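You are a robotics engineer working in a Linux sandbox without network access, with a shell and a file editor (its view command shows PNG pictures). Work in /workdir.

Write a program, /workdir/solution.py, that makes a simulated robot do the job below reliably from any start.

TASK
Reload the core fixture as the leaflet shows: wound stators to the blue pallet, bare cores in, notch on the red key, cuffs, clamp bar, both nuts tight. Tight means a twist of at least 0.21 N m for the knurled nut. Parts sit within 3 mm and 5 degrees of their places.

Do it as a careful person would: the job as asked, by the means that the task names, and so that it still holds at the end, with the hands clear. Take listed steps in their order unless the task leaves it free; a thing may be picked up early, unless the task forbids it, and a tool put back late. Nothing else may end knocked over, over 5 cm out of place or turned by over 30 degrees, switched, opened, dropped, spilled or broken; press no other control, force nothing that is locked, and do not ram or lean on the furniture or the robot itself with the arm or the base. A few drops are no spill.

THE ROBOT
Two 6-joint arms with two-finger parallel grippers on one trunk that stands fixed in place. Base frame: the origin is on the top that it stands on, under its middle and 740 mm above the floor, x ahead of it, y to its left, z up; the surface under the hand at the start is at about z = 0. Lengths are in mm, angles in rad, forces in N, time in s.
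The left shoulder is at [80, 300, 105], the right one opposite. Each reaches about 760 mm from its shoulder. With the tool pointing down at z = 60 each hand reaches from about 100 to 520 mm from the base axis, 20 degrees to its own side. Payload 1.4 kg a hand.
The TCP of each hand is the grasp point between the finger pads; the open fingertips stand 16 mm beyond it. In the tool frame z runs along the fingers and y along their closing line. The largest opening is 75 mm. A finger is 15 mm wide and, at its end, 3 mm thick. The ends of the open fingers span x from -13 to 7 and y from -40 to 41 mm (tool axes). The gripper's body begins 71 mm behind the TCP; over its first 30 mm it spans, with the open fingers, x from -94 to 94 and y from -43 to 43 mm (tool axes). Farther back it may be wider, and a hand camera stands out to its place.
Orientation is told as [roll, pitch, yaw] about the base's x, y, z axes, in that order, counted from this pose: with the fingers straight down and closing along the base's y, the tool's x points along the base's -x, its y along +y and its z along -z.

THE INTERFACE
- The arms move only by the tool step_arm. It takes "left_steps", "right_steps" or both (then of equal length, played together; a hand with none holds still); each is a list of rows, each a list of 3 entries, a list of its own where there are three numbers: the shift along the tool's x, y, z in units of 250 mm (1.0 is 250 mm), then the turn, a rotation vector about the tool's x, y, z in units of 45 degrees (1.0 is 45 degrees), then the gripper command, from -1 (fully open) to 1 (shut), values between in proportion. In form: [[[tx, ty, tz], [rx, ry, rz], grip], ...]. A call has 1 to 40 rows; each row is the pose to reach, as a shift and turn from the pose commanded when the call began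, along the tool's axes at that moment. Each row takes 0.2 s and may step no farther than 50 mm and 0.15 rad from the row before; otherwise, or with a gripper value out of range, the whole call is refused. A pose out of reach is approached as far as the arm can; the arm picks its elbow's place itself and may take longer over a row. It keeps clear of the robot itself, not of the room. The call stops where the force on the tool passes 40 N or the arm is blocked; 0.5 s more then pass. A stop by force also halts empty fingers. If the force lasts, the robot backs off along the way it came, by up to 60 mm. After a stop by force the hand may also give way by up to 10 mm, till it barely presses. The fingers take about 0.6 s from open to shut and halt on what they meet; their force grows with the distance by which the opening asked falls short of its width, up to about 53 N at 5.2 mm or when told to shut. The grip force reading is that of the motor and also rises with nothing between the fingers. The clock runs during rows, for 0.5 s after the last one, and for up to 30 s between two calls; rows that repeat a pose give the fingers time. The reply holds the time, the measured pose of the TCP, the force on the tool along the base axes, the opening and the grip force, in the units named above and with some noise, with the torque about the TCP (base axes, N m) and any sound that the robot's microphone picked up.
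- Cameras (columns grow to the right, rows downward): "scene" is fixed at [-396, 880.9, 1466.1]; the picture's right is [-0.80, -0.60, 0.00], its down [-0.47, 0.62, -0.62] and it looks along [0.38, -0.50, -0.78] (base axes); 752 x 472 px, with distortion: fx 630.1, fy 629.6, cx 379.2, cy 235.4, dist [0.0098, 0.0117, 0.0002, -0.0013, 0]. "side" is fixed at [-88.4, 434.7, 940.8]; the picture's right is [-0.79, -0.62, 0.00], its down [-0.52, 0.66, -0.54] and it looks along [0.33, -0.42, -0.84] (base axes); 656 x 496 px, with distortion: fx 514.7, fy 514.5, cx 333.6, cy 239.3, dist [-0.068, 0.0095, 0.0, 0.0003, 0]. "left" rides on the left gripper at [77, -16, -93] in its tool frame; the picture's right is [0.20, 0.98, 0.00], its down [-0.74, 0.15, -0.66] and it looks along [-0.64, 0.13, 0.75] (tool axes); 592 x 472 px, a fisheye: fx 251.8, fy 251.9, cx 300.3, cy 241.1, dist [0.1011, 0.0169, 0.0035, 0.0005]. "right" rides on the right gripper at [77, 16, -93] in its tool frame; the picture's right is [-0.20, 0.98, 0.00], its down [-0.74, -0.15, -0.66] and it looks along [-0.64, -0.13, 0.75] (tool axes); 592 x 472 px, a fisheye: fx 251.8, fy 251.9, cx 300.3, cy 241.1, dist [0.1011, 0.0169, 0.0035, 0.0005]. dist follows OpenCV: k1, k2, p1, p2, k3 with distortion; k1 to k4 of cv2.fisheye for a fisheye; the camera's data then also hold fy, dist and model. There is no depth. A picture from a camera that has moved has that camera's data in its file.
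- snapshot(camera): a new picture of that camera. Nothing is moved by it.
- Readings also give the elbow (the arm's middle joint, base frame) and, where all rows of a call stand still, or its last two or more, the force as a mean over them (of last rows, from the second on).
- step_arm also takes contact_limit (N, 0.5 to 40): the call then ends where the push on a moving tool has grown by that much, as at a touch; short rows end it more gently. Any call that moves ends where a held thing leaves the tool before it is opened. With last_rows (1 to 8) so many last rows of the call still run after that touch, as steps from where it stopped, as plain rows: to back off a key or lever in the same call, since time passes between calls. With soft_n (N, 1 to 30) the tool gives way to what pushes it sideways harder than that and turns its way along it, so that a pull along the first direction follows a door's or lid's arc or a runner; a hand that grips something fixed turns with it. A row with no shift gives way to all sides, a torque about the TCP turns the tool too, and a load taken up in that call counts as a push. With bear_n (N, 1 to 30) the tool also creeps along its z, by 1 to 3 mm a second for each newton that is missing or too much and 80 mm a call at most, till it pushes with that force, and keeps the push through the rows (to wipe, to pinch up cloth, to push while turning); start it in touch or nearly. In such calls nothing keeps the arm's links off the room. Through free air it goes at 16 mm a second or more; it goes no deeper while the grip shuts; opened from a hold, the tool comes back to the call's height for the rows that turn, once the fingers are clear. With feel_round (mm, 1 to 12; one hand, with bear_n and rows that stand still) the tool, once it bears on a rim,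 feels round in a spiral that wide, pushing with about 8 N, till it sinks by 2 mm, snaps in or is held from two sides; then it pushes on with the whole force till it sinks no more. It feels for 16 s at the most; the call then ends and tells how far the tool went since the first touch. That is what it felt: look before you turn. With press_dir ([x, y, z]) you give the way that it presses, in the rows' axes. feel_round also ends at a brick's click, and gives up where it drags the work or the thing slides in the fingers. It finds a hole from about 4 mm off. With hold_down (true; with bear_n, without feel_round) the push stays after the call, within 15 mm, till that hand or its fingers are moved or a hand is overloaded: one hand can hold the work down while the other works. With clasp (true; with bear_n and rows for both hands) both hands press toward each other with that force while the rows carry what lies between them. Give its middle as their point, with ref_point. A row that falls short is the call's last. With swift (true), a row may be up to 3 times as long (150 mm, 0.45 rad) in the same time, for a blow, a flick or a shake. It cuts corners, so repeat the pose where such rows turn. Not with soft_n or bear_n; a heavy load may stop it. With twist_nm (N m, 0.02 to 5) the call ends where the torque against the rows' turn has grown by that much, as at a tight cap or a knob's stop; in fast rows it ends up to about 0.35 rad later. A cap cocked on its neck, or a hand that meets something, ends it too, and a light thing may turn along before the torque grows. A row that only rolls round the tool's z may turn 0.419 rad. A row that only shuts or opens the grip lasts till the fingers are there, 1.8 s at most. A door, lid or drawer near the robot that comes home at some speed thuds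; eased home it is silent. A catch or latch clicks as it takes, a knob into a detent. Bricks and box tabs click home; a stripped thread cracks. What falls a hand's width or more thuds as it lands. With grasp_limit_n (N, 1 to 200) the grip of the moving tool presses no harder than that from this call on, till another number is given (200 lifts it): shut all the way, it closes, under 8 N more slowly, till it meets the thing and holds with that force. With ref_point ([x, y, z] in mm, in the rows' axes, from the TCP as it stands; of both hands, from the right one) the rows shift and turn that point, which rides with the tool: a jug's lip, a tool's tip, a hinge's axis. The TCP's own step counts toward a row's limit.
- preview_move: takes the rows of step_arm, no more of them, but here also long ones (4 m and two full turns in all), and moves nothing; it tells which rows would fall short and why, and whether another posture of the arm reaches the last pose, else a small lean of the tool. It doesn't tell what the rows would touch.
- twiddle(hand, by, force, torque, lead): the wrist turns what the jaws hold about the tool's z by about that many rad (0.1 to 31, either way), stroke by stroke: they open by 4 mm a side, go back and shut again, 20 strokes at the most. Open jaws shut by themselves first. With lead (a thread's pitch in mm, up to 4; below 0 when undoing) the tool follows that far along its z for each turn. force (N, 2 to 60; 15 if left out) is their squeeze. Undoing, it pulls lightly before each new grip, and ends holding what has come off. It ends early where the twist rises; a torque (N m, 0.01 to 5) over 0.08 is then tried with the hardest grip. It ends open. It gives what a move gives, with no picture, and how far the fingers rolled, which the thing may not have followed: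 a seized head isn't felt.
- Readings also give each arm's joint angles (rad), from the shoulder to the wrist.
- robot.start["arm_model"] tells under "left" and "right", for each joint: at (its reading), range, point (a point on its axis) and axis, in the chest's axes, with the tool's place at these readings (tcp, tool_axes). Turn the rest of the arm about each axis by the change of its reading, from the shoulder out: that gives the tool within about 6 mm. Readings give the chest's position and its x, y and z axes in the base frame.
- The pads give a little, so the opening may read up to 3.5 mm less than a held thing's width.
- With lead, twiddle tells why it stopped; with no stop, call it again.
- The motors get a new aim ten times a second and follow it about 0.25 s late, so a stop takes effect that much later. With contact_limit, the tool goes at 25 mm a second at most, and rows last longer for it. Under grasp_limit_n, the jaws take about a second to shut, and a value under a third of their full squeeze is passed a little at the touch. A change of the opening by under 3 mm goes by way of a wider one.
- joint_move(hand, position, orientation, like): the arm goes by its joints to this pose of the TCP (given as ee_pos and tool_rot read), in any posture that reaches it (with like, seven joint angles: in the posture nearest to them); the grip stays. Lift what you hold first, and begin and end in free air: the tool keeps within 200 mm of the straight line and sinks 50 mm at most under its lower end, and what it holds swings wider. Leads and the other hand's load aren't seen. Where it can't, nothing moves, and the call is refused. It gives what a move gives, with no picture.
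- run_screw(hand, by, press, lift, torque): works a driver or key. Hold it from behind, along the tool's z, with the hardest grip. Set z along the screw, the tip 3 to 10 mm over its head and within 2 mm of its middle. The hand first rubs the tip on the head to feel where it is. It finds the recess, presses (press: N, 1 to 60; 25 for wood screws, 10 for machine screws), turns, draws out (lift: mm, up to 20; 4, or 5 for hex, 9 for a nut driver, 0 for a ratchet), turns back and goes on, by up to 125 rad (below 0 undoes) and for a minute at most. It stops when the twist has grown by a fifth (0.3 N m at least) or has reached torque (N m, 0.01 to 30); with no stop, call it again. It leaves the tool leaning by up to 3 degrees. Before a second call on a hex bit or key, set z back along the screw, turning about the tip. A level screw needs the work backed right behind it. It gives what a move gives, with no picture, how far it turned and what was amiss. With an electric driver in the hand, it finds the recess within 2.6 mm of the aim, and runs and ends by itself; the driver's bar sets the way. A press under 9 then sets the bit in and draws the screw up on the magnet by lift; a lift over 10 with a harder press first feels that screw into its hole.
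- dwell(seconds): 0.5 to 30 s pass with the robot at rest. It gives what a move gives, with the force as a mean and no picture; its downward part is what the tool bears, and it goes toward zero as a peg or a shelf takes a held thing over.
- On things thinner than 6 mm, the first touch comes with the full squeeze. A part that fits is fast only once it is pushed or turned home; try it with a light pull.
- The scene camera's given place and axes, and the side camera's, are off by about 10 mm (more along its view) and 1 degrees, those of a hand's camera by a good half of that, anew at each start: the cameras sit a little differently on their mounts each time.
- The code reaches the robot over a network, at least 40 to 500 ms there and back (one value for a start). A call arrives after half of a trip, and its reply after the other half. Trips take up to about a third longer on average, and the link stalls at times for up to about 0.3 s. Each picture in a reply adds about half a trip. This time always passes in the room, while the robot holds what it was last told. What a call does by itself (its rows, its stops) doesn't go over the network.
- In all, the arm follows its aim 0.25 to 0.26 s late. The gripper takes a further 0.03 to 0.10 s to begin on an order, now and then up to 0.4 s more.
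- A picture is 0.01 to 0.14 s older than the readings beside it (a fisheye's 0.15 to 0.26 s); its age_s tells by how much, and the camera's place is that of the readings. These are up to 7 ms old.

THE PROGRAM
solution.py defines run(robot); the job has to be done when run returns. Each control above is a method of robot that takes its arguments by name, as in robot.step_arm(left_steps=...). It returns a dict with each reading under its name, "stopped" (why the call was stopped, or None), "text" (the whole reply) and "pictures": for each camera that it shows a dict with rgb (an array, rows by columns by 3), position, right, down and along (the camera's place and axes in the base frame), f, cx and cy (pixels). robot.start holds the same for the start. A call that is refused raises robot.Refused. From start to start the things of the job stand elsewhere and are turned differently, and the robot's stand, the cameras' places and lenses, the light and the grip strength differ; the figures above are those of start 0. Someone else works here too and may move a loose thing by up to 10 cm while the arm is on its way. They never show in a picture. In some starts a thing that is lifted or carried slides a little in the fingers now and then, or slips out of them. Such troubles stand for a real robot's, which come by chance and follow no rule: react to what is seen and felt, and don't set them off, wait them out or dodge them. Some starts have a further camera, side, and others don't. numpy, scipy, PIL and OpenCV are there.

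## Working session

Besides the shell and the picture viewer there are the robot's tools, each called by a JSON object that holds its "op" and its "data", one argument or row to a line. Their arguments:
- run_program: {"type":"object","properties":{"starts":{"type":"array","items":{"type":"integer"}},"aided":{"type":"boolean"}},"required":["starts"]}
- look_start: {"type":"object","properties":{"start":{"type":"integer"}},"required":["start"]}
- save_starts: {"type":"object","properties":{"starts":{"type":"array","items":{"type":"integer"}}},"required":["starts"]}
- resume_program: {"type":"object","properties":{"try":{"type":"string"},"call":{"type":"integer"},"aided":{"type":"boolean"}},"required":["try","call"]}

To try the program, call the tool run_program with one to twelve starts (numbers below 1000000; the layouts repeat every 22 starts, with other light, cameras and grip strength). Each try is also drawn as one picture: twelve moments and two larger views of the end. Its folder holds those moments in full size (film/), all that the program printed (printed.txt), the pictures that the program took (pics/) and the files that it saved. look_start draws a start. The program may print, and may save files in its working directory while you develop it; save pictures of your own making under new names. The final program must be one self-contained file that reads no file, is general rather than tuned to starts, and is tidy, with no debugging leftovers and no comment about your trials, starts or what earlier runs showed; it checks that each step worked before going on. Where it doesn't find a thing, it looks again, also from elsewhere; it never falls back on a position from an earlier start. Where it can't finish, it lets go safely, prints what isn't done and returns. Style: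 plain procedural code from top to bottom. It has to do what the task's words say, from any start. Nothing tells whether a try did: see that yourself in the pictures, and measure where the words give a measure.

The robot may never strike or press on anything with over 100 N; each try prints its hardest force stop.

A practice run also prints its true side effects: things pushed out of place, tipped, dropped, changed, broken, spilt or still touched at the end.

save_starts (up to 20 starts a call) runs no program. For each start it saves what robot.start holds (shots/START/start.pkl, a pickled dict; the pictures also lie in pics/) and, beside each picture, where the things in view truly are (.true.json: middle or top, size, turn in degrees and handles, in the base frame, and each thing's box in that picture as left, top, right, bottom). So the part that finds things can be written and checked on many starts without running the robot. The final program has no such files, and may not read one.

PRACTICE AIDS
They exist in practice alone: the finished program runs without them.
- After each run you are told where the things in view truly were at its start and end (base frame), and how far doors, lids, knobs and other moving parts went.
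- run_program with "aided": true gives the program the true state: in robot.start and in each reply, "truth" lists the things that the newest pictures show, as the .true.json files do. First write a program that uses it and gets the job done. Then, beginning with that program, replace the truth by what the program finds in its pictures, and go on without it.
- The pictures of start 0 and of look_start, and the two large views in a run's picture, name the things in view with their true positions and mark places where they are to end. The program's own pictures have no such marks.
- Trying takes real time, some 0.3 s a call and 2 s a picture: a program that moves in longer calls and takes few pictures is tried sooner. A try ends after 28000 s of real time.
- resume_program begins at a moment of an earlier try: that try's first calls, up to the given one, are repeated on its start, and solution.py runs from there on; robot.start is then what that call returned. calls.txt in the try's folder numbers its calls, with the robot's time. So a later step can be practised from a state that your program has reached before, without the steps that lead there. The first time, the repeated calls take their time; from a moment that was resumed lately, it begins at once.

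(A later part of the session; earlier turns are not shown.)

```bash
cd /workdir; cat src/e_parts.py
```

```text
# ---------------------------------------------------------------- finding the parts

WANTED = {"stator": 4, "core": 4, "cuff": 4, "bar": 1, "nut": 2}
CELL = 2.0
BENCH = np.dstack(np.meshgrid(np.arange(-30, 690, CELL), np.arange(-780, 780, CELL), [0.0], indexing="ij"))
NO_SOLIDS = np.zeros((0, 17))
ANGLES = np.radians(np.arange(0, 360, 2.5))


def outline(shape, spacing, side=0.12):
    """A round part's edges for an eye on its x side. The side is its radius over the eye's distance."""
    across_x, across_y = side, np.sqrt(1 - side**2)
    return np.vstack([circle(r, z, spacing=spacing) for r, z in shape["rings"]]
                     + [path([(r * across_x, sign * r * across_y, z) for z in ends], spacing)
                        for r, *ends in shape["walls"] for sign in (1, -1)])


def prepare_shapes():
    """For each round part: coloured patches, and how much of them and of its edges shows from each side."""
    for shape in SHAPES.values():
        if "rings" not in shape:
            continue
        rows = [np.zeros((0, 6))]
        for _, _, z, _, _, half, outer, inner in shape["solids"][shape["painted"]]:
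            width = (outer - inner) / 2
            for r, height, outward, upward in ((outer, z, 2 * half, 0), (inner, z, -2 * half, 0),
                                               *[(inner + k * width, z + sign * half, 0, sign * width)
                                                 for k in (0.5, 1.5) for sign in (1, -1)]):
                ring = circle(r, height, spacing=10)
                normal = outward * cross(ring[:, 3:], UP) + upward * UP
                rows.append(np.hstack([ring[:, :3], normal * 2 * np.pi * r / len(ring)]))
        shape["patches"], shape["probes"] = np.vstack(rows), outline(shape, 8)
        solids = placed_solids((np.zeros(3), np.eye(3)), shape["solids"])
        shape["patch_share"], shape["probe_share"] = [], []
        for angle in np.linspace(0, np.pi, 37):
            sight = np.array([np.sin(angle), 0, np.cos(angle)])
            shape["patch_share"].append(np.maximum(shape["patches"][:, 3:] @ sight, 0)
                                        * ~hidden(shape["patches"][:, :3], 220 * sight, solids))
            shape["probe_share"].append(norm(cross(shape["probes"][:, 3:], sight))
                                        * ~hidden(shape["probes"][:, :3], 220 * sight, solids))


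def facing(poses, eye):
    """Round parts turned about their axes till their x faces the eye, and the angle of sight's index."""
    axis, sight = poses[1][..., 2], unit(eye - poses[0] + 1e-3)
    lift = np.clip((axis * sight).sum(-1), -1, 1)
    x = unit(sight - lift[..., None] * axis)
    return (poses[0], np.stack([x, cross(axis, x), axis], -1)), np.rint(np.arccos(lift) * 36 / np.pi).astype(int)


def colour_share(kind, view, poses):
    """The areas of a round part that show its colour in a view, and that should."""
    shape = SHAPES[kind]
    turned, index = facing(poses, view["pose"][0])
    spots = pixels(view, carry(turned, shape["patches"][:, :3]))
    area = np.array(shape["patch_share"])[index] * sample(view["clear"], spots)
    return (area * sample(view[shape["colour"]], spots)).sum(-1) / 255, area.sum(-1)


def part_merit(kind, views, poses):
    shape, merit = SHAPES[kind], 0
    for view in views:
        if "rings" not in shape:
            merit += edge_merit(view, poses, shape["probes"]).sum(1)
            continue
        turned, index = facing(poses, view["pose"][0])
        merit += (edge_merit(view, turned, shape["probes"]) * np.array(shape["probe_share"])[index]).sum(1)
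        if shape["colour"]:
            coloured, whole = colour_share(kind, view, poses)
            merit += np.maximum(coloured - 0.4 * whole, 0.2 * (coloured - 0.4 * whole)) / 25
    return merit


def fit_part(kind, pose, views, solids=NO_SOLIDS, spread=(3, 3, 3, 0.08, 0.08, 0.08), start=None):
    """Fits a part that is thought to be at a pose to the views. Gives its pose and the share of its edges found."""
    shape, prior = SHAPES[kind], np.diag(1 / np.array(spread, float)**2)
    step = difference(start or pose, pose)
    for reach in (2.5, 2, 1.5, 1, 1):
        now, info, pull, seen, hits = nudge(pose, step), prior, -prior @ step, 0, 0
        cover = np.vstack([solids, placed_solids(now, shape["solids"])])
        for view in views:
            eye = view["pose"][0]
            if "rings" in shape:
                side = shape["walls"][0][0] / max(norm(cross(eye - now[0], now[1][:, 2])), 40)
                points, tangents = placed_edges(facing(now, eye)[0], outline(shape, 2.0, side))
            else:
                points, tangents = placed_edges(now, shape["edges"])
            shown = ~hidden(points, eye, cover)
            weight, push, count, good = match_edges(view, points[shown], tangents[shown], now[0], reach)
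            info, pull, seen, hits = info + 0.3 * weight, pull + 0.3 * push, seen + count, hits + good
        step = step + np.linalg.solve(info, pull)
    return nudge(pose, step), hits / max(seen, 40)


def sight_of(view, centre, radius, solids):
    """How well a view shows a ball: the share of it in clear sight, less from afar."""
    points = centre + circle(radius, 0, spacing=99)[:, :3] * np.tile([[1], [0.4]], (6, 1))
    shown = (sample(view["clear"], pixels(view, points)) > 0) & ~hidden(points, view["pose"][0], solids)
    return shown.mean()**2 * min(1, 250 / norm(view["pose"][0] - centre))**2


def votes(views, colour, level):
    """A map of the bench: how much the views agree on a colour, or else on a core's twelve slots."""
    offsets = np.arange(-13, 14) * CELL
    ring = np.hypot(*np.meshgrid(offsets, offsets))
    slots = np.exp(12j * np.arctan2(*np.meshgrid(offsets, offsets))) * ramp(-abs(ring - 20.5), -4.5, -2.5)
    total, weights, points = 0, 0.02, (BENCH + level * UP).astype(np.float32)
    for view in views:
        local = (points - view["pose"][0].astype(np.float32)) @ view["pose"][1].astype(np.float32)
        spots, distance = project(view, local), norm(local)
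        weight = sample(view["clear"], spots) * (300 * (view["pose"][0][2] - level) / distance**2)**2
        if colour:
            value = sample(view[colour], spots) / 255
        else:
            grey = np.log(sample(view["rgb"][..., 1], spots) + 8)
            value = np.hypot(*[cv2.filter2D(grey, -1, part) for part in (slots.real, slots.imag)]) / 25
        total, weights = total + weight * value, weights + weight
    return (total / weights).astype(np.float32)


def peaks(values, count, gap, least):
    """The bench points with the highest values, at least a gap apart."""
    values, found = values.copy(), []
    while len(found) < count and values.max() > least:
        row, col = np.unravel_index(values.argmax(), values.shape)
        found.append(BENCH[row, col])
        cv2.circle(values, (int(col), int(row)), int(gap / CELL), 0, -1)
    return found


def scatter(centre, shifts, tilt, count):
    """Random poses round a point, tilted by up to some angle and turned any way."""
    random = np.random.default_rng(0)
    rot = turn(2, random.uniform(0, 2 * np.pi, count)) @ turn(1, tilt * random.uniform(0, 1, count))
    return centre + random.normal(size=(count, 3)) * shifts, rot


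def best_views(views, centre, radius, solids):
    sights = np.array([sight_of(view, centre + 10 * UP, radius, solids) for view in views])
    return [views[k] for k in np.argsort(-sights)[:4] if sights[k] > max(0.1, 0.25 * sights.max())]


def polar_levels(view, pose, radii, height):
    """Log colours on rings round a part's axis, at each 2.5 degrees, and whether they are in clear sight."""
    points = turn(2, ANGLES)[:, None, :, 0] * radii[:, None] + height * UP
    spots = pixels(view, carry(pose, points))
    return np.log(sample(view["rgb"], spots) + 8), sample(view["clear"], spots)


def red_mark(pose, views):
    """The angle round a core at which its red tooth is, and how clearly that shows."""
    redness = 0
    for view in views:
        levels, clear = polar_levels(view, pose, np.array([19.5, 21, 22.5, 24, 25]), 12.5)
        red = (levels @ [1, -0.5, -0.5]).mean(1)
        redness += clear.min(1) * (red - np.median(red)) / len(views)
    near = (redness.argmax() + np.arange(-4, 5)) % len(ANGLES)
    weights = np.maximum(redness[near] - 0.3 * redness.max(), 0)
    return np.angle((weights * np.exp(1j * ANGLES[near])).sum()), redness.max()


def lead_marks(pose, view):
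    """How clearly the arc of coloured leads shows on the upper end of a stator."""
    levels, clear = polar_levels(view, pose, np.arange(15.5, 24, 0.5), 23.5)
    green = levels @ [-1, 2, -1]
    return median_filter((green[:, 4:] - green[:, :-4]) * clear[:, 2:-2], (25, 1), mode="wrap").max()


def quality(kind, pose, views, edges, least=0.0):
    """From 0 to 1: how well a fitted part agrees with the views. Missing colour lowers it, down to a least share."""
    if kind == "bar":
        return edges
    if kind == "core":
        return edges * (0.6 + 0.4 * ramp(red_mark(pose, views)[1], 0.04, 0.12))
    coloured, whole = np.sum([colour_share(kind, view, pose) for view in views], 0)
    return edges * np.clip(coloured / (0.65 * whole + 1e-9), least, 1)


def headed(kind, pose, views, before):
    """A pose turned about its axis: a core's so that x is at its notch, another round part's as it was before."""
    if kind == "core":
        return pose[0], pose[1] @ turn(2, red_mark(pose, views)[0])
    return pose if kind == "bar" else (pose[0], pose[1] @ turn(2, heading_of(compose(invert(pose), before))))


def levelled(kind, pose, score, views, solids, least):
    """The part standing level on the bench, if that fits the views about as well as its pose does."""
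    rest = SHAPES[kind]["rest"]
    if tilt_of(pose) > 0.4 or pose[0][2] > rest + 9:
        return pose, score
    level = np.r_[pose[0][:2], rest + 0.5], turn(2, heading_of(pose))
    start, _ = evolve(lambda poses: part_merit(kind, views, poses),
                      nudge(level, np.random.default_rng(0).normal(size=(200, 6)) * [3, 3, 1.5, 0, 0, 0]),
                      np.diag([1, 1, 0.5, 0, 0, 0]), 3, 60)
    level, edges = fit_part(kind, level, views, solids, (9, 9, 1.5, 0.004, 0.004, 0.05), start)
    fit = quality(kind, level, views, edges, least)
    return (level, max(score, fit)) if fit > score - 0.06 else (pose, score)


def search_part(kind, centre, views, solids, shifts=(4, 4, 5)):
    """The pose of a round part near a point, and how well it fits."""
    shape = SHAPES[kind]
    views = best_views(views, centre, shape["solids"][0][6], solids)
    if not views:
        return None, 0

    def merit(poses):
        return part_merit(kind, views, poses) - len(views) * np.maximum(shape["rest"] - 2 - poses[0][:, 2], 0)

    poses = scatter(centre, shifts, {"stator": 1.6, "core": 0.3}.get(kind, 0.7), 1000)
    pose, _ = evolve(merit, poses, np.diag([2.5, 2.5, 3, 0.15, 0.15, 0.15]), 8, 200)
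    pose, edges = fit_part(kind, pose, views, solids)
    pose, score = levelled(kind, pose, quality(kind, pose, views, edges), views, solids, 0)
    return headed(kind, pose, views, pose), score


def track_part(kind, pose, views, solids, spread):
    """The pose of a part near where it is thought to be, and how well it fits."""
    spread = np.array(spread, float)

    def merit(poses):
        return part_merit(kind, views, poses) - 0.4 * ((difference(poses, pose) / spread)**2).sum(1)

    steps = np.random.default_rng(0).normal(size=(600, 6)) * spread
    start, _ = evolve(merit, nudge(pose, steps), np.diag(spread / 2), 6, 150)
    found, edges = fit_part(kind, pose, views, solids, spread, start)
    return headed(kind, found, views, pose), quality(kind, found, views, edges, 0.6)


def search_flat(kind, centre, views, shifts, heading, lean=0.0):
    """The pose of a flat-standing thing near a point, by its edges. The heading is a range of angles."""
    random = np.random.default_rng(0)
    poses = (centre + random.normal(size=(1500, 3)) * [*shifts, 0],
             turn(2, random.uniform(*heading, 1500)) @ turn(1, lean))
    return evolve(lambda poses: part_merit(kind, views, poses), poses, np.diag([3, 3, 0, 0, 0, 0.025]), 6, 150)


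def blob(values):
    """The middle and the heading of the long axis of the biggest patch on a map of the bench."""
    _, labels, stats, _ = cv2.connectedComponentsWithStats((values > 0.5).astype(np.uint8))
    if len(stats) < 2 or stats[1:, 4].max() * CELL**2 < 3000:
        return None, 0
    points = BENCH[labels == 1 + stats[1:, 4].argmax()]
    axis = np.linalg.eigh(np.cov(points[:, :2].T))[1][:, 1]
    return points.mean(0), np.arctan2(axis[1], axis[0])


# ---------------------------------------------------------------- what is where

world = {}


def solids_of(kind, pose):
    return placed_solids(pose, SHAPES[kind]["solids"])


def seat_pose(seat):
    kind, number = seat
    return compose(stand_pose(SHAPES[kind]["stand"]), (SHAPES[kind]["seats"][number], np.eye(3)))


def all_solids(without=None):
    """Everything that stands on the bench, but for one part and what is in a hand."""
    parts = [part for part in world["parts"] if part is not without and not part["hand"]]
    return np.vstack([world["fixed"]] + [solids_of(name, stand_pose(name)) for name in belief["stands"]]
                     + [solids_of(part["kind"], part["pose"]) for part in parts])


def distances(points, solids, reach=1e9):
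    """For sets of points: how near each set comes to each solid. Solids beyond the reach are left out."""
    points = points.astype(np.float32)
    flat = points.reshape(-1, 3)
    low, high = flat.min(0), flat.max(0)
    for solid in solids.astype(np.float32):
        axes = solid[8:].reshape(3, 3)
        extent = abs(axes) @ (solid[3:6] + solid[6] * np.array([1, 1, 0])) + reach
        if (solid[:3] - extent < high).all() and (solid[:3] + extent > low).all():
            x, y, z = abs(axes.T @ (flat - solid[:3]).T) - solid[3:6, None]
            side = np.hypot(np.maximum(x, 0), np.maximum(y, 0)) + np.minimum(np.maximum(x, y), 0)
            side = np.maximum(side - solid[6], solid[7] - side) if solid[7] else side - solid[6]
            gap = np.hypot(np.maximum(side, 0), np.maximum(z, 0)) + np.minimum(np.maximum(side, z), 0)
            yield gap.reshape(points.shape[:-1])


def nearest(points, solids, reach=150):
    least = np.full(points.shape[:-1], reach, np.float32)
    for gaps in distances(points, solids, reach):
        np.minimum(least, gaps, out=least)
    return least


def parts_of(kind):
    return [part for part in world["parts"] if part["kind"] == kind]


def doubt(point):
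    """How much better than usual a find has to fit: far from the fixture, or where one has proved false."""
    aside = abs(point[1] - stand_pose("fixture")[0][1])
    return 0.35 * ramp(aside, 480, 520) + 0.12 * sum(norm(point - ghost) < 20 for ghost in world["ghosts"])


def find_bar(views, solids):
    centre, heading = blob(votes(views, "brass", SHAPES["bar"]["level"]))
    if centre is None or not (views := best_views(views, centre, 60, solids)):
        return None, 0
    pose, _ = search_flat("bar", centre, views, (12, 12), heading - np.pi / 2 + np.array([-0.08, 0.08]))
    return fit_part("bar", pose, views, solids, (3, 3, 1, 0.01, 0.01, 0.03))


def find_round_parts(kind, views, solids):
    shape, radius = SHAPES[kind], SHAPES[kind]["solids"][0][6]
    values = votes(views, shape["colour"], shape["level"])
    if shape["colour"]:
        taken = np.vstack([world["fixed"]] + [solids_of(part["kind"], part["pose"]) for part in world["parts"]
                                              if SHAPES[part["kind"]]["colour"] == shape["colour"]])
        values[values > 0.05] *= nearest(BENCH[values > 0.05] + 5 * UP, taken) > 5
        values = cv2.GaussianBlur(values, (0, 0), 0.6 * radius / CELL)
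    centres = peaks(values, WANTED[kind] + 3, 1.6 * radius, 0.14 if shape["colour"] else 0.4)
    return [search_part(kind, centre + (shape["rest"] + 4) * UP, views, solids) for centre in centres
            if all(norm((centre - part["pose"][0])[:2]) > 1.3 * radius for part in parts_of(kind))]


def discover(kind, views):
    """Adds the parts of a kind that the views show and that aren't known yet."""
    found = [find_bar(views, all_solids())] if kind == "bar" else find_round_parts(kind, views, all_solids())
    ranked = sorted([(score - doubt(pose[0]), pose) for pose, score in found if pose], key=lambda item: -item[0])
    for score, pose in ranked:
        apart = all(norm(pose[0] - part["pose"][0]) > 0.65 * SHAPES[kind]["width"] for part in parts_of(kind))
        if score > 0.3 and apart and len(parts_of(kind)) < WANTED[kind]:
            world["parts"].append(dict(kind=kind, pose=pose, score=score, seat=None, hand=None, misses=0, sure=False))


def find_pallet(views):
    centre, _ = blob(votes(views, "blue", 8))
    if centre is None or not (views := best_views(views, centre, 50, NO_SOLIDS)):
        return False
    pose, _ = search_flat("pallet", centre, views, (4, 4), (-np.pi / 4, np.pi / 4))
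    index = STAND_INDEX["pallet"] + np.arange(3)
    belief["mean"][index] = *pose[0][:2], heading_of(pose)
    belief["cov"][index, index] = np.array([3, 3, 0.03])**2
    belief["stands"].append("pallet")
    return fit_part("pallet", pose, views)[1] > 0.35


def find_leaflet(views):
    """The leaflet's board as an obstacle, if one stands beyond the fixture."""
    centre = stand_pose("fixture")[0] + [280, 50, 5]
    views = best_views(views, centre - [60, 0, 0], 110, NO_SOLIDS)
    poses = [search_flat("leaflet", centre + [0, shift, 0], views, (30, 50), (-0.2, 0.2), 0.528) for shift in (-80, 80)]
    pose, merit = max(poses, key=lambda item: item[1])
    return solids_of("leaflet", pose) if merit > 12 else NO_SOLIDS


def map_clutter(views):
    """How far each point of the bench is from anything unknown that shows edges in every view."""
    least = np.full(BENCH.shape[:2], 1e4, np.float32)
    for view in views:
        spots = pixels(view, BENCH + 10 * UP)
        energy = sample(cv2.dilate(norm(view["flow"].astype(np.float32)), np.ones((5, 5))), spots)
        near = (sample(view["clear"], spots) > 0) & (norm(BENCH - view["pose"][0]) < 520)
        least[near] = np.minimum(least, energy)[near]
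    busy = least > 170
    busy[busy] = nearest(BENCH[busy] + 8 * UP, all_solids()) > 12
    world["room"] = cv2.distanceTransform((~busy).astype(np.uint8), cv2.DIST_L2, 5) * CELL


def room_at(points):
    return sample(world["room"], ((points - BENCH[0, 0]) / CELL)[..., 1::-1])


def map_bench(views):
    """Calibrates the arms and finds the stands, the obstacles and the parts."""
    if not calibrate(views):
        return False
    world.update(parts=[], ghosts=[], fixed=placed_solids((np.zeros(3), np.eye(3)), ROBOT_SOLIDS))
    for hand in HANDS:
        own = [view for view in views if view["hand"] == hand]
        world[hand] = np.median([np.median(chroma(view["rgb"])[view["clear"] > 0][::9], 0) for view in own], 0)
    for view in views:
        aim_view(view)
        add_colours(view, world[view["hand"]])
    if not find_pallet(views):
        return False
    belief["cov"] *= 2
    for view in views:
        localise(view, search=0)
    dots = [sum(sample(view["red"], pixels(view, carry(stand_pose("fixture"), NESTS + [x, 0, 38]))).sum()
                for view in views) for x in (32.5, -32.5)]
    belief["mean"][STAND_INDEX["fixture"] + 2] += np.pi * (dots[1] > dots[0])
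    world["fixed"] = np.vstack([world["fixed"], find_leaflet(views)])
    for kind in WANTED:
        discover(kind, views)
    map_clutter(views)
    return True
```

```bash
cd /workdir; cat src/f_motion.py src/g_plan.py
```

```text
# ---------------------------------------------------------------- moving the arms

FRICTION = np.array([0.004, 0.016, 0.014, 0.010, 0.012, 0.011])
STIFFNESS = np.array([80, 80, 80, 10, 10, 10]) * 1000.0
TUCKED = np.array([0.0, -0.1, 1.65, 1.3, np.pi / 2, 0.0])
PARKED = TUCKED - [0.8, 0, 0, 0, 0, 0]
arms = {}


def note_readings(reply):
    for hand in HANDS:
        rot = Rotation.from_euler("xyz", reply[hand + "_tool_rot"]).as_matrix() @ TOOL_DOWN
        arms[hand].update(joints=inverse(hand, (np.array(reply[hand + "_ee_pos"]), rot)),
                          width=reply[hand + "_gripper_width"])


def reset_arms(robot):
    """An arm's aim is its commanded joint angles, its way how each joint moved last, from -1 to 1."""
    for hand in HANDS:
        arms[hand] = dict(way=np.zeros(6), opening=75, part=None, hold=None, adrift=True, blocked=[])
    note_readings(robot.start)
    for arm in arms.values():
        arm["aim"] = arm["joints"]


def true_joints(hand):
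    return arms[hand]["joints"] + joint_error(hand, arms[hand]["way"])


def tool_pose(hand):
    return forward(hand, true_joints(hand))[0]


def jacobian(hand, q, point):
    """How a point on the tool shifts, and the tool turns, as each joint turns."""
    _, points, axes = forward(hand, q)
    return np.vstack([cross(axes, point - points).T, axes.T])


def sag(hand, q):
    """What the joints have to be told beyond their place to bear the held part."""
    part = arms[hand]["part"]
    return jacobian(hand, q, forward(hand, q)[0][0])[2] * SHAPES[part["kind"]]["weight"] / STIFFNESS if part else 0 * q


def command(robot, hand, aims, pace=30, **options):
    """Plays joint aims in rows no longer than the pace. Gives the reply, or None if the arm was stopped."""
    arm, rows = arms[hand], []
    for start, end in zip([arm["aim"]] + aims, aims):
        (places, rots), _, _ = forward(hand, np.linspace(start, end, 9))
        swing = norm(to_vector(rots[1:] @ np.swapaxes(rots[:-1], 1, 2))).max()
        rows += list(np.linspace(start, end, 2 + int(8 * max(norm(np.diff(places, axis=0)).max() / pace, swing / 0.14)))[1:])
    rows.append(rows[-1])
    for chunk in np.array_split(rows, 1 + len(rows) // 40):
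        shifts, rots = compose(invert(forward(hand, arm["aim"])[0]), forward(hand, chunk)[0])
        steps = [[shift.tolist(), spin.tolist(), float(1 - arm["opening"] / 37.5)]
                 for shift, spin in zip(shifts / 250, to_vector(rots) / (np.pi / 4))]
        reply = robot.step_arm(**{hand + "_steps": steps}, **options)
        note_readings(reply)
        arm["aim"] = chunk[-1]
        if reply["stopped"] or "out of reach" in reply["text"]:
            arm.update(aim=arm["joints"], adrift=True, blocked=arm["blocked"] + [aims[-1]])
            return None
    return reply


def aims_for(hand, route):
    """Joint aims that make up for the joints' errors, their friction and the load along a route."""
    arm, aims = arms[hand], []
    for start, end in zip([true_joints(hand)] + route, route):
        arm["way"] = np.clip(arm["way"] + (end - start) / 0.004, -1, 1)
        aims.append(end - joint_error(hand, arm["way"]) + FRICTION * arm["way"] + sag(hand, end))
    return aims


def follow(robot, hand, route, pace=30, **options):
    return command(robot, hand, aims_for(hand, route), pace, **options)


def wrist_step(hand, hold, goal):
    """The turns of the shoulder and the wrist that bring a held thing to a goal's place and heading."""
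    now = compose(tool_pose(hand), hold)
    error = np.r_[goal[0] - now[0], 100 * to_vector(goal[1] @ now[1].T)[2]]
    gains = jacobian(hand, true_joints(hand), now[0])[[0, 1, 2, 5]] * [0, 1, 0, 1, 1, 1] * [[1], [1], [1], [100]]
    return np.linalg.solve(gains.T @ gains + 100 * np.eye(6), gains.T @ error)


def jog_aim(hand, step, extra=0.0):
    """An aim that turns some joints by a step and leaves the others to their friction."""
    arm = arms[hand]
    arm["way"] = np.clip(arm["way"] + step / 0.004, -1, 1)
    return arm["joints"] + step + np.sign(step) * (FRICTION + extra) + sag(hand, arm["joints"])


def steer(robot, hand, hold, goal, least):
    """Corrects what is left after a move. The light joints do it, each if it is off by more than its least."""
    extra = np.zeros(6)
    for _ in range(5):
        step, before = wrist_step(hand, hold, goal), arms[hand]["joints"]
        step[abs(step) < least] = 0
        if not step.any():
            return True
        if not command(robot, hand, [jog_aim(hand, step, extra - 0.002)]):
            return False
        extra = (extra + 0.002) * (abs(arms[hand]["joints"] - before) < 0.3 * abs(step))
    return True


def set_opening(robot, hand, opening):
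    arms[hand]["opening"] = opening
    command(robot, hand, [arms[hand]["aim"]] * 3)
    return arms[hand]["width"]


def regain_aim(robot, hand):
    """After a stop the commanded pose is known only roughly. This sets it anew, in free air."""
    arm = arms[hand]
    position, rot = forward(hand, arm["aim"])[0]
    try:
        note_readings(robot.joint_move(hand=hand, position=position.tolist(),
                                       orientation=Rotation.from_matrix(rot @ TOOL_DOWN).as_euler("xyz").tolist()))
        arm["adrift"] = False
    except robot.Refused:
        pass


def lifted(hand, q, height):
    """Joint angles with the tool higher, and leaning outward as far as the arm needs for that."""
    (position, rot), _, axes = forward(hand, q)
    leans, upward = np.arange(0, 0.9, 0.02)[:, None], unit(UP - rot[2, 1] * rot[:, 1])
    options = np.vstack([inverse(hand, (position + height * upward, from_vector(-leans * axes[1]) @ rot)), q])
    return options[np.argmax(np.minimum(joint_room(options), min(0.06, joint_room(q))))]


def gripper_points(hand, width):
    """Points on the fingers, the gripper's body, the camera and the wrist, in the tool frame."""
    finger = []
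    for z in (16, 9, 0, -13, -26, -39, -52):
        back = z - 19
        finger += [(x, np.interp(z, (-52, -13, 16), (24, 7, 2)), z) for x in np.linspace(back, 8, 2 - back // 14)]
        finger.append((back, 0, z))
    body = [(x, y, z) for x, z in ((-94, -58), (-62, -58), (-26, -66), (8, -66), (-94, -101)) for y in (-43, 0, 43)]
    camera = [(x, y - 16 * SIDE[hand], z) for x, z in ((40, -95), (65, -82), (88, -82), (108, -100), (108, -125))
              for y in (-20, 0, 20)]
    wrist = [circle(42, z, WRIST[0], spacing=99)[::2, :3] for z in (-130, -180, -240)]
    return np.vstack([finger_points(np.array(finger), sign, width) for sign in (1, -1)] + [body, camera] + wrist)


def hull_points(kind):
    """Points on the outside of a part."""
    return np.vstack([(circle(outer, z + sign * half, spacing=16) if outer else rectangle(x, y, z + sign * half, 16))[:, :3]
                      for _, _, z, x, y, half, outer, _ in SHAPES[kind]["solids"] for sign in (1, -1)])


def body_room(hand, q, places):
    """How far the points on the tool stay from where the robot stops them short of its own body."""
    y = 300 * SIDE[hand]
    body = placed_solids((np.zeros(3), np.eye(3)), [tube(45, 0, 900), tube(58, 54, 150, x=60, y=y), tube(90, 0, 400, x=60, y=-y),
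                                                    box(44, 112, 0, 54, 53, y), box(44, 112, 0, 54, 53, -y)])
    shoulder, elbow = np.moveaxis(forward(hand, q)[1][..., 1:3, None, :], -3, 0)
    along, offset = unit(elbow - shoulder), places - shoulder
    upper_arm = norm(offset - np.clip((offset * along).sum(-1), 0, 264)[..., None] * along) - 30
    return np.minimum(upper_arm, nearest(places, body, 20)).min(-1)


def crowding(hand, route, points, solids):
    """A cost for the length of a route and for how near the points on the tool come to things."""
    steps = np.vstack([np.linspace(a, b, 2 + int(abs(b - a) @ [12, 12, 10, 7, 5, 4]))[1:] for a, b in zip(route, route[1:])])
    places = carry(forward(hand, steps)[0], points)
    gaps = np.minimum(nearest(places, solids, 30), places[..., 2] - 25 * (room_at(places) < 15)).min(1)
    return (np.maximum(24 - np.minimum(gaps, body_room(hand, steps, places) + 12), 0)**2).sum() / 20 + len(steps) / 5


def travel(robot, hand, goal, opening=None):
    """Takes the arm to these joint angles over whatever is in between."""
    arm = arms[hand]
    if arm["adrift"]:
        regain_aim(robot, hand)
    start, arm["opening"] = true_joints(hand), arm["opening"] if opening is None else opening
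    points, solids = gripper_points(hand, max(arm["width"], arm["opening"])), all_solids()
    if arm["part"]:
        points = np.vstack([points, carry(arm["hold"], hull_points(arm["part"]["kind"]))])
    routes = [[start, goal]]
    for height, tuck in ((30, 0), (60, 0), (95, 0), (40, 0.35), (80, 0.35), (40, 0.7), (80, 0.7), (60, 1)):
        first, last = lifted(hand, start, height), lifted(hand, goal, height)
        inner = [q + tuck * (TUCKED - q) * [0, 1, 1, 1, 1, 0] for q in (first, last)]
        routes.append([start, first, *inner[:2 * bool(tuck)], last, goal])
    return follow(robot, hand, min(routes, key=lambda route: crowding(hand, route, points, solids))[1:])


def park(robot, hand):
    if abs(true_joints(hand)[:4] - PARKED[:4]).max() > 0.15:
        travel(robot, hand, PARKED)


def take_turn(robot, hand, goal, opening):
    """Has the other arm make way, then takes this one to the joint angles."""
    park(robot, HANDS[1 - HANDS.index(hand)])
    return travel(robot, hand, goal, opening)


def rise(robot, hand, height):
    q = true_joints(hand)
    return follow(robot, hand, [lifted(hand, q, share * height) for share in (0.3, 0.6, 1)], 12)


def take_view(robot, hand):
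    arm = arms[hand]
    view = make_view(robot.snapshot(camera=hand)["pictures"][hand])
    view.update(hand=hand, joints=arm["joints"], way=arm["way"], width=arm["width"])
    return view


def look(robot, hand):
    """A new view from a hand's camera, which also keeps the arm's calibration true."""
    arm, view = arms[hand], take_view(robot, hand)
    mask_gripper(view, mount_pose(hand))
    add_colours(view, world[hand])
    held = solids_of(arm["part"]["kind"], compose(tool_pose(hand), arm["hold"])) if arm["part"] else NO_SOLIDS
    view["hits"] = localise(view, np.vstack([held] + [solids_of(part["kind"], part["pose"])
                                                      for part in world["parts"] if not part["hand"]]))
    for part in world["parts"]:
        if part["seat"]:
            part["pose"] = seat_pose(part["seat"])
    return view


# The survey's tool poses for the right arm: bearing and distance from its foot, height, roll, sideways lean.
SURVEY = [(-0.5, 270, 200, -1.9, 0.4), (0.0, 350, 230, -1.9, 0.4), (0.55, 300, 210, -1.9, 0.4), (1.0, 270, 200, -1.9, 0.4),
          (1.1, 250, 200, 1.9, -0.4), (0.5, 330, 230, 1.9, -0.4), (-0.15, 370, 230, 1.9, -0.4), (-0.7, 330, 230, 1.9, -0.4)]


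def survey(robot):
    """Views of the whole bench from high up, by one arm after the other."""
    views = []
    for hand in HANDS:
        arms[hand]["opening"] = 75
        follow(robot, hand, [lifted(hand, true_joints(hand), 70)])
        regain_aim(robot, hand)
        follow(robot, hand, [PARKED])
    for hand in HANDS:
        mirror = -SIDE[hand]
        for bearing, distance, height, roll, lean in SURVEY:
            swing = turn(2, mirror * bearing)
            pose = (swing @ [distance, 0, height] + [60, -300 * mirror, 0],
                    swing @ turn(1, -0.3) @ turn(0, mirror * lean) @ turn(2, mirror * roll) @ TOOL_DOWN)
            follow(robot, hand, [inverse(hand, pose)], 40)
            views.append(take_view(robot, hand))
        follow(robot, hand, [PARKED], 40)
    return views


# ---------------------------------------------------------------- planning

PAD = np.array([0.0, 0.0, 10.0])
YAWS = np.arange(36) * np.pi / 18
PITCHES = np.arange(-12, 13) * 0.1
HANDOVER_COST = 14
COST_LIMIT = 70


def grasps(kind):
    """The tool's poses in a part's frame, by yaw about the part's axis and pitch about the closing line."""
    rot = turn(2, YAWS)[:, None] @ turn(1, PITCHES) @ TOOL_DOWN
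    return SHAPES[kind]["grip"] * UP - rot @ PAD, rot


def closeness(places, solids, margins=0.0):
    """A cost that grows steeply as sets of points come near solids, the bench or unknown clutter."""
    gaps = [(gap - margins).min(-1) for gap in distances(places, solids, 25)]
    clutter = (ramp(-room_at(places), -14, -4) * ramp(-places[..., 2], -50, -25)).max(-1)
    return np.exp(np.minimum(4 - np.array(gaps + [99 + clutter]), 30) / 2.5).sum(0) + 4 * clutter


def tool_costs(hand, tools, opening, solids, spare=0):
    """How hard it is to have the open gripper at each of these poses, with some room to spare."""
    points, q = gripper_points(hand, opening), inverse(hand, tools)
    margins, room = spare + 7 * ramp(-points[:, 2], 0, 60), joint_room(q)
    floor = (carry(tools, points)[..., 2] - margins).min(-1)
    costs, usable = np.full(room.shape, np.inf), (room > 0.05) & (floor > 0)
    if usable.any():
        places = carry((tools[0][usable], tools[1][usable]), points)
        costs[usable] = (closeness(places, solids, margins) + 40 * ramp(-body_room(hand, q[usable], places), -6, 3)
                         + sum(20 * np.exp(-(norm(q[usable] - failed) / 0.35)**2) for failed in arms[hand]["blocked"]))
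    return costs + np.exp(np.minimum(4 - floor, 30) / 2.5) + 3 * ramp(-room, -0.3, -0.05)**2 + 4 * (1 + tools[1][..., 2, 2])


def grasp_costs(hand, kind, pose, solids):
    return tool_costs(hand, compose(pose, grasps(kind)), SHAPES[kind]["opening"], solids)


def viewpoint(target, sight, distance):
    """A hand and its joint angles for a clear look at a point from about a direction, and how far off that is."""
    random, solids, options = np.random.default_rng(0), all_solids(), []
    yaw, pitch, roll, stretch = random.uniform(-1, 1, (4, 1500))
    rot = turn(2, np.pi * yaw) @ turn(1, pitch) @ turn(0, 0.6 * roll) @ TOOL_DOWN
    for hand in HANDS:
        eye, axes = mount_pose(hand)
        ray = rot @ axes @ unit(np.array([0, -0.3, 1]))
        tools = target - distance * (1 + 0.2 * stretch[:, None]) * ray - rot @ eye, rot
        q, off = inverse(hand, tools), np.arccos(np.clip(-ray @ sight, -1, 1))
        costs = tool_costs(hand, tools, 75, solids, 20) + 30 * off**2 + 2 * norm(np.nan_to_num(q) - true_joints(hand))
        options.append((costs.min(), hand, q[costs.argmin()], off[costs.argmin()]))
    cost, *best = min(options, key=lambda option: option[0])
    return best if cost < COST_LIMIT else None


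def turned(costs):
    """Grasp costs for each turn of the part about the vertical."""
    return costs[(np.arange(36)[:, None] + np.arange(36)) % 36]


def loose_parts(kind=None):
    return [part for part in world["parts"] if not part["seat"] and kind in (None, part["kind"])]


def gap_between(part, kind, pose):
    return nearest(carry(part["pose"], hull_points(part["kind"])), solids_of(kind, pose)).min()


def seat_costs(hand, seat, part):
    """Grasp costs at a seat, for each turn of the part that fits it."""
    kind, pose = seat[0], seat_pose(seat)
    blocked = any(gap_between(other, kind, pose) < 0 for other in loose_parts() if other is not part)
    costs = turned(grasp_costs(hand, kind, pose, all_solids(part))) + 6 * PITCHES**2 + 99 * blocked
    costs[np.arange(36) % (36 // SHAPES[kind]["alike"]) > 0] = np.inf
    costs[..., (abs(PITCHES) > 0.01) & (kind == "nut")] = np.inf
    return costs


def free_spots(part, target):
    """Roomy points of the bench, the ones on the way from the part to the target first."""
    points, found = BENCH[65:250:5, 140:640:5].reshape(-1, 3), []
    room = np.minimum(nearest(points + 8 * UP, all_solids(part)), room_at(points))
    merit = np.minimum(room, 95) - 0.08 * (norm(points - part["pose"][0]) + norm(points - target))
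    merit[room < SHAPES[part["kind"]]["width"] / 2 + 16] = -np.inf
    while len(found) < 12 and merit.max() > -np.inf:
        found.append(points[merit.argmax()])
        merit[norm(points - found[-1]) < 65] = -np.inf
    return found


def resting(kind, pose):
    """A pose moved up or down till the part just stands on the bench."""
    return pose[0] - carry(pose, hull_points(kind))[:, 2].min() * UP, pose[1]


def make_plan(part, hand, yaw, pitch, goal, seat, cost):
    position, rot = grasps(part["kind"])
    return dict(part=part, hand=hand, hold=invert((position[yaw, pitch], rot[yaw, pitch])), goal=goal, seat=seat, cost=cost)


def direct_plan(part, picks, seat, places):
    """The best way to take a part straight to a seat."""
    costs = np.array([picks[hand] + places[hand] for hand in HANDS])
    side, spin, yaw, pitch = np.unravel_index(costs.argmin(), costs.shape)
    goal = compose(seat_pose(seat), (np.zeros(3), turn(2, YAWS[spin])))
    return make_plan(part, HANDS[side], yaw, pitch, goal, seat, costs.min())


def indirect_plan(part, picks, target, onward):
    """The best way to stand a part on a free spot, given the grasp costs for its way on from there."""
    kind, solids, best = part["kind"], all_solids(part), dict(cost=np.inf)
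    leans = PITCHES[:, None] - PITCHES
    lean_costs = np.where(abs(leans) < 0.45, 40 * leans**2, np.inf)
    for spot in free_spots(part, target):
        pose = spot + SHAPES[kind]["rest"] * UP, np.eye(3)
        there = {hand: turned(grasp_costs(hand, kind, pose, solids)) for hand in HANDS}
        later = closeness(carry((pose[0], turn(2, YAWS)), hull_points(kind)), solids, 5) + HANDOVER_COST
        if onward:
            later = later + np.min([(there[hand] + onward[hand]).min((1, 2)) for hand in HANDS], 0)
        for hand in HANDS:
            costs = (picks[hand][:, :, None] + lean_costs) + (there[hand] + later[:, None, None])[:, :, None]
            if costs.min() < best["cost"]:
                spin, yaw, pitch, final = np.unravel_index(costs.argmin(), costs.shape)
                rot = turn(2, YAWS[spin] + YAWS[yaw]) @ turn(1, PITCHES[final] - PITCHES[pitch]) @ turn(2, -YAWS[yaw])
                best = make_plan(part, hand, yaw, pitch, resting(kind, (spot, rot)), None, costs.min())
    return best


def pick_costs(part, settled=None):
    """Grasp costs for a part where it lies. A settled hand would rather stay as it is turned."""
    kind, solids = part["kind"], all_solids(part)
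    swept = closeness(carry(part["pose"], hull_points(kind))[None] + 25 * UP, solids, -6)[0]
    costs = {hand: grasp_costs(hand, kind, part["pose"], solids) + min(swept, 30) for hand in HANDS}
    if settled:
        likeness = (compose(part["pose"], grasps(kind))[1] * tool_pose(settled)[1]).sum((-1, -2))
        costs[settled] = costs[settled] - 5 * ramp(likeness, 2.5, 3)
    return costs


def free_seats(kind):
    taken = [part["seat"] for part in world["parts"]]
    return [(kind, number) for number in range(WANTED[kind]) if (kind, number) not in taken]


def plan_part(part, seat, settled=None):
    """The best next move for a part on its way to a seat, or with no seat out of the way."""
    picks = pick_costs(part, settled)
    if not seat:
        return indirect_plan(part, picks, part["pose"][0], None)
    places = {hand: seat_costs(hand, seat, part) for hand in HANDS}
    best = direct_plan(part, picks, seat, places)
    if best["cost"] > HANDOVER_COST + 8 + min(costs.min() for costs in picks.values()):
        onward = {hand: places[hand].min(0) for hand in HANDS}
        best = min(best, indirect_plan(part, picks, seat_pose(seat)[0], onward), key=lambda plan: plan["cost"])
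    return best


def easiest_goal(hand, poses):
    """Of many poses for the held part, the one that the hand reaches best, or None."""
    arm = arms[hand]
    costs = tool_costs(hand, compose(poses, invert(arm["hold"])), SHAPES[arm["part"]["kind"]]["opening"], all_solids())
    costs = costs + 40 * tilt_of(poses)**2 + 2 * norm(to_vector(poses[1] @ compose(tool_pose(hand), arm["hold"])[1].T))
    return (poses[0][costs.argmin()], poses[1][costs.argmin()]) if costs.min() < COST_LIMIT else None


def spare_goal(hand):
    """A pose on a free spot in which the hand can set down the part that it holds, or None."""
    part, pose = arms[hand]["part"], compose(tool_pose(hand), arms[hand]["hold"])
    level = turn(2, -heading_of(pose)) @ tool_pose(hand)[1][:, 1]
    rots = [turn(2, yaw) @ from_vector(lean * level) for yaw in YAWS[::2] for lean in (0, -0.2, 0.2, -0.4, 0.4)]
    poses = [resting(part["kind"], (spot, rot)) for spot in free_spots(dict(part, pose=pose), pose[0]) for rot in rots]
    return easiest_goal(hand, [np.array(column) for column in zip(*poses)]) if poses else None


def choose_move(kind):
    """Pairs the loose parts of a kind with the free seats, and gives the pair that is easiest now."""
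    parts, seats = loose_parts(kind), free_seats(kind)
    costs = np.zeros((len(parts), len(seats)))
    for row, part in enumerate(parts):
        picks = pick_costs(part)
        least = min(min(pick.min() for pick in picks.values()), COST_LIMIT)
        for column, seat in enumerate(seats):
            places = {hand: seat_costs(hand, seat, part) for hand in HANDS}
            detour = least + HANDOVER_COST + 8 + min(min(place.min() for place in places.values()), COST_LIMIT)
            costs[row, column] = min(direct_plan(part, picks, seat, places)["cost"], detour) + 10 * part["misses"]
    row, column = min(zip(*linear_sum_assignment(costs)), key=lambda pair: costs[pair])
    return parts[row], seats[column]
```

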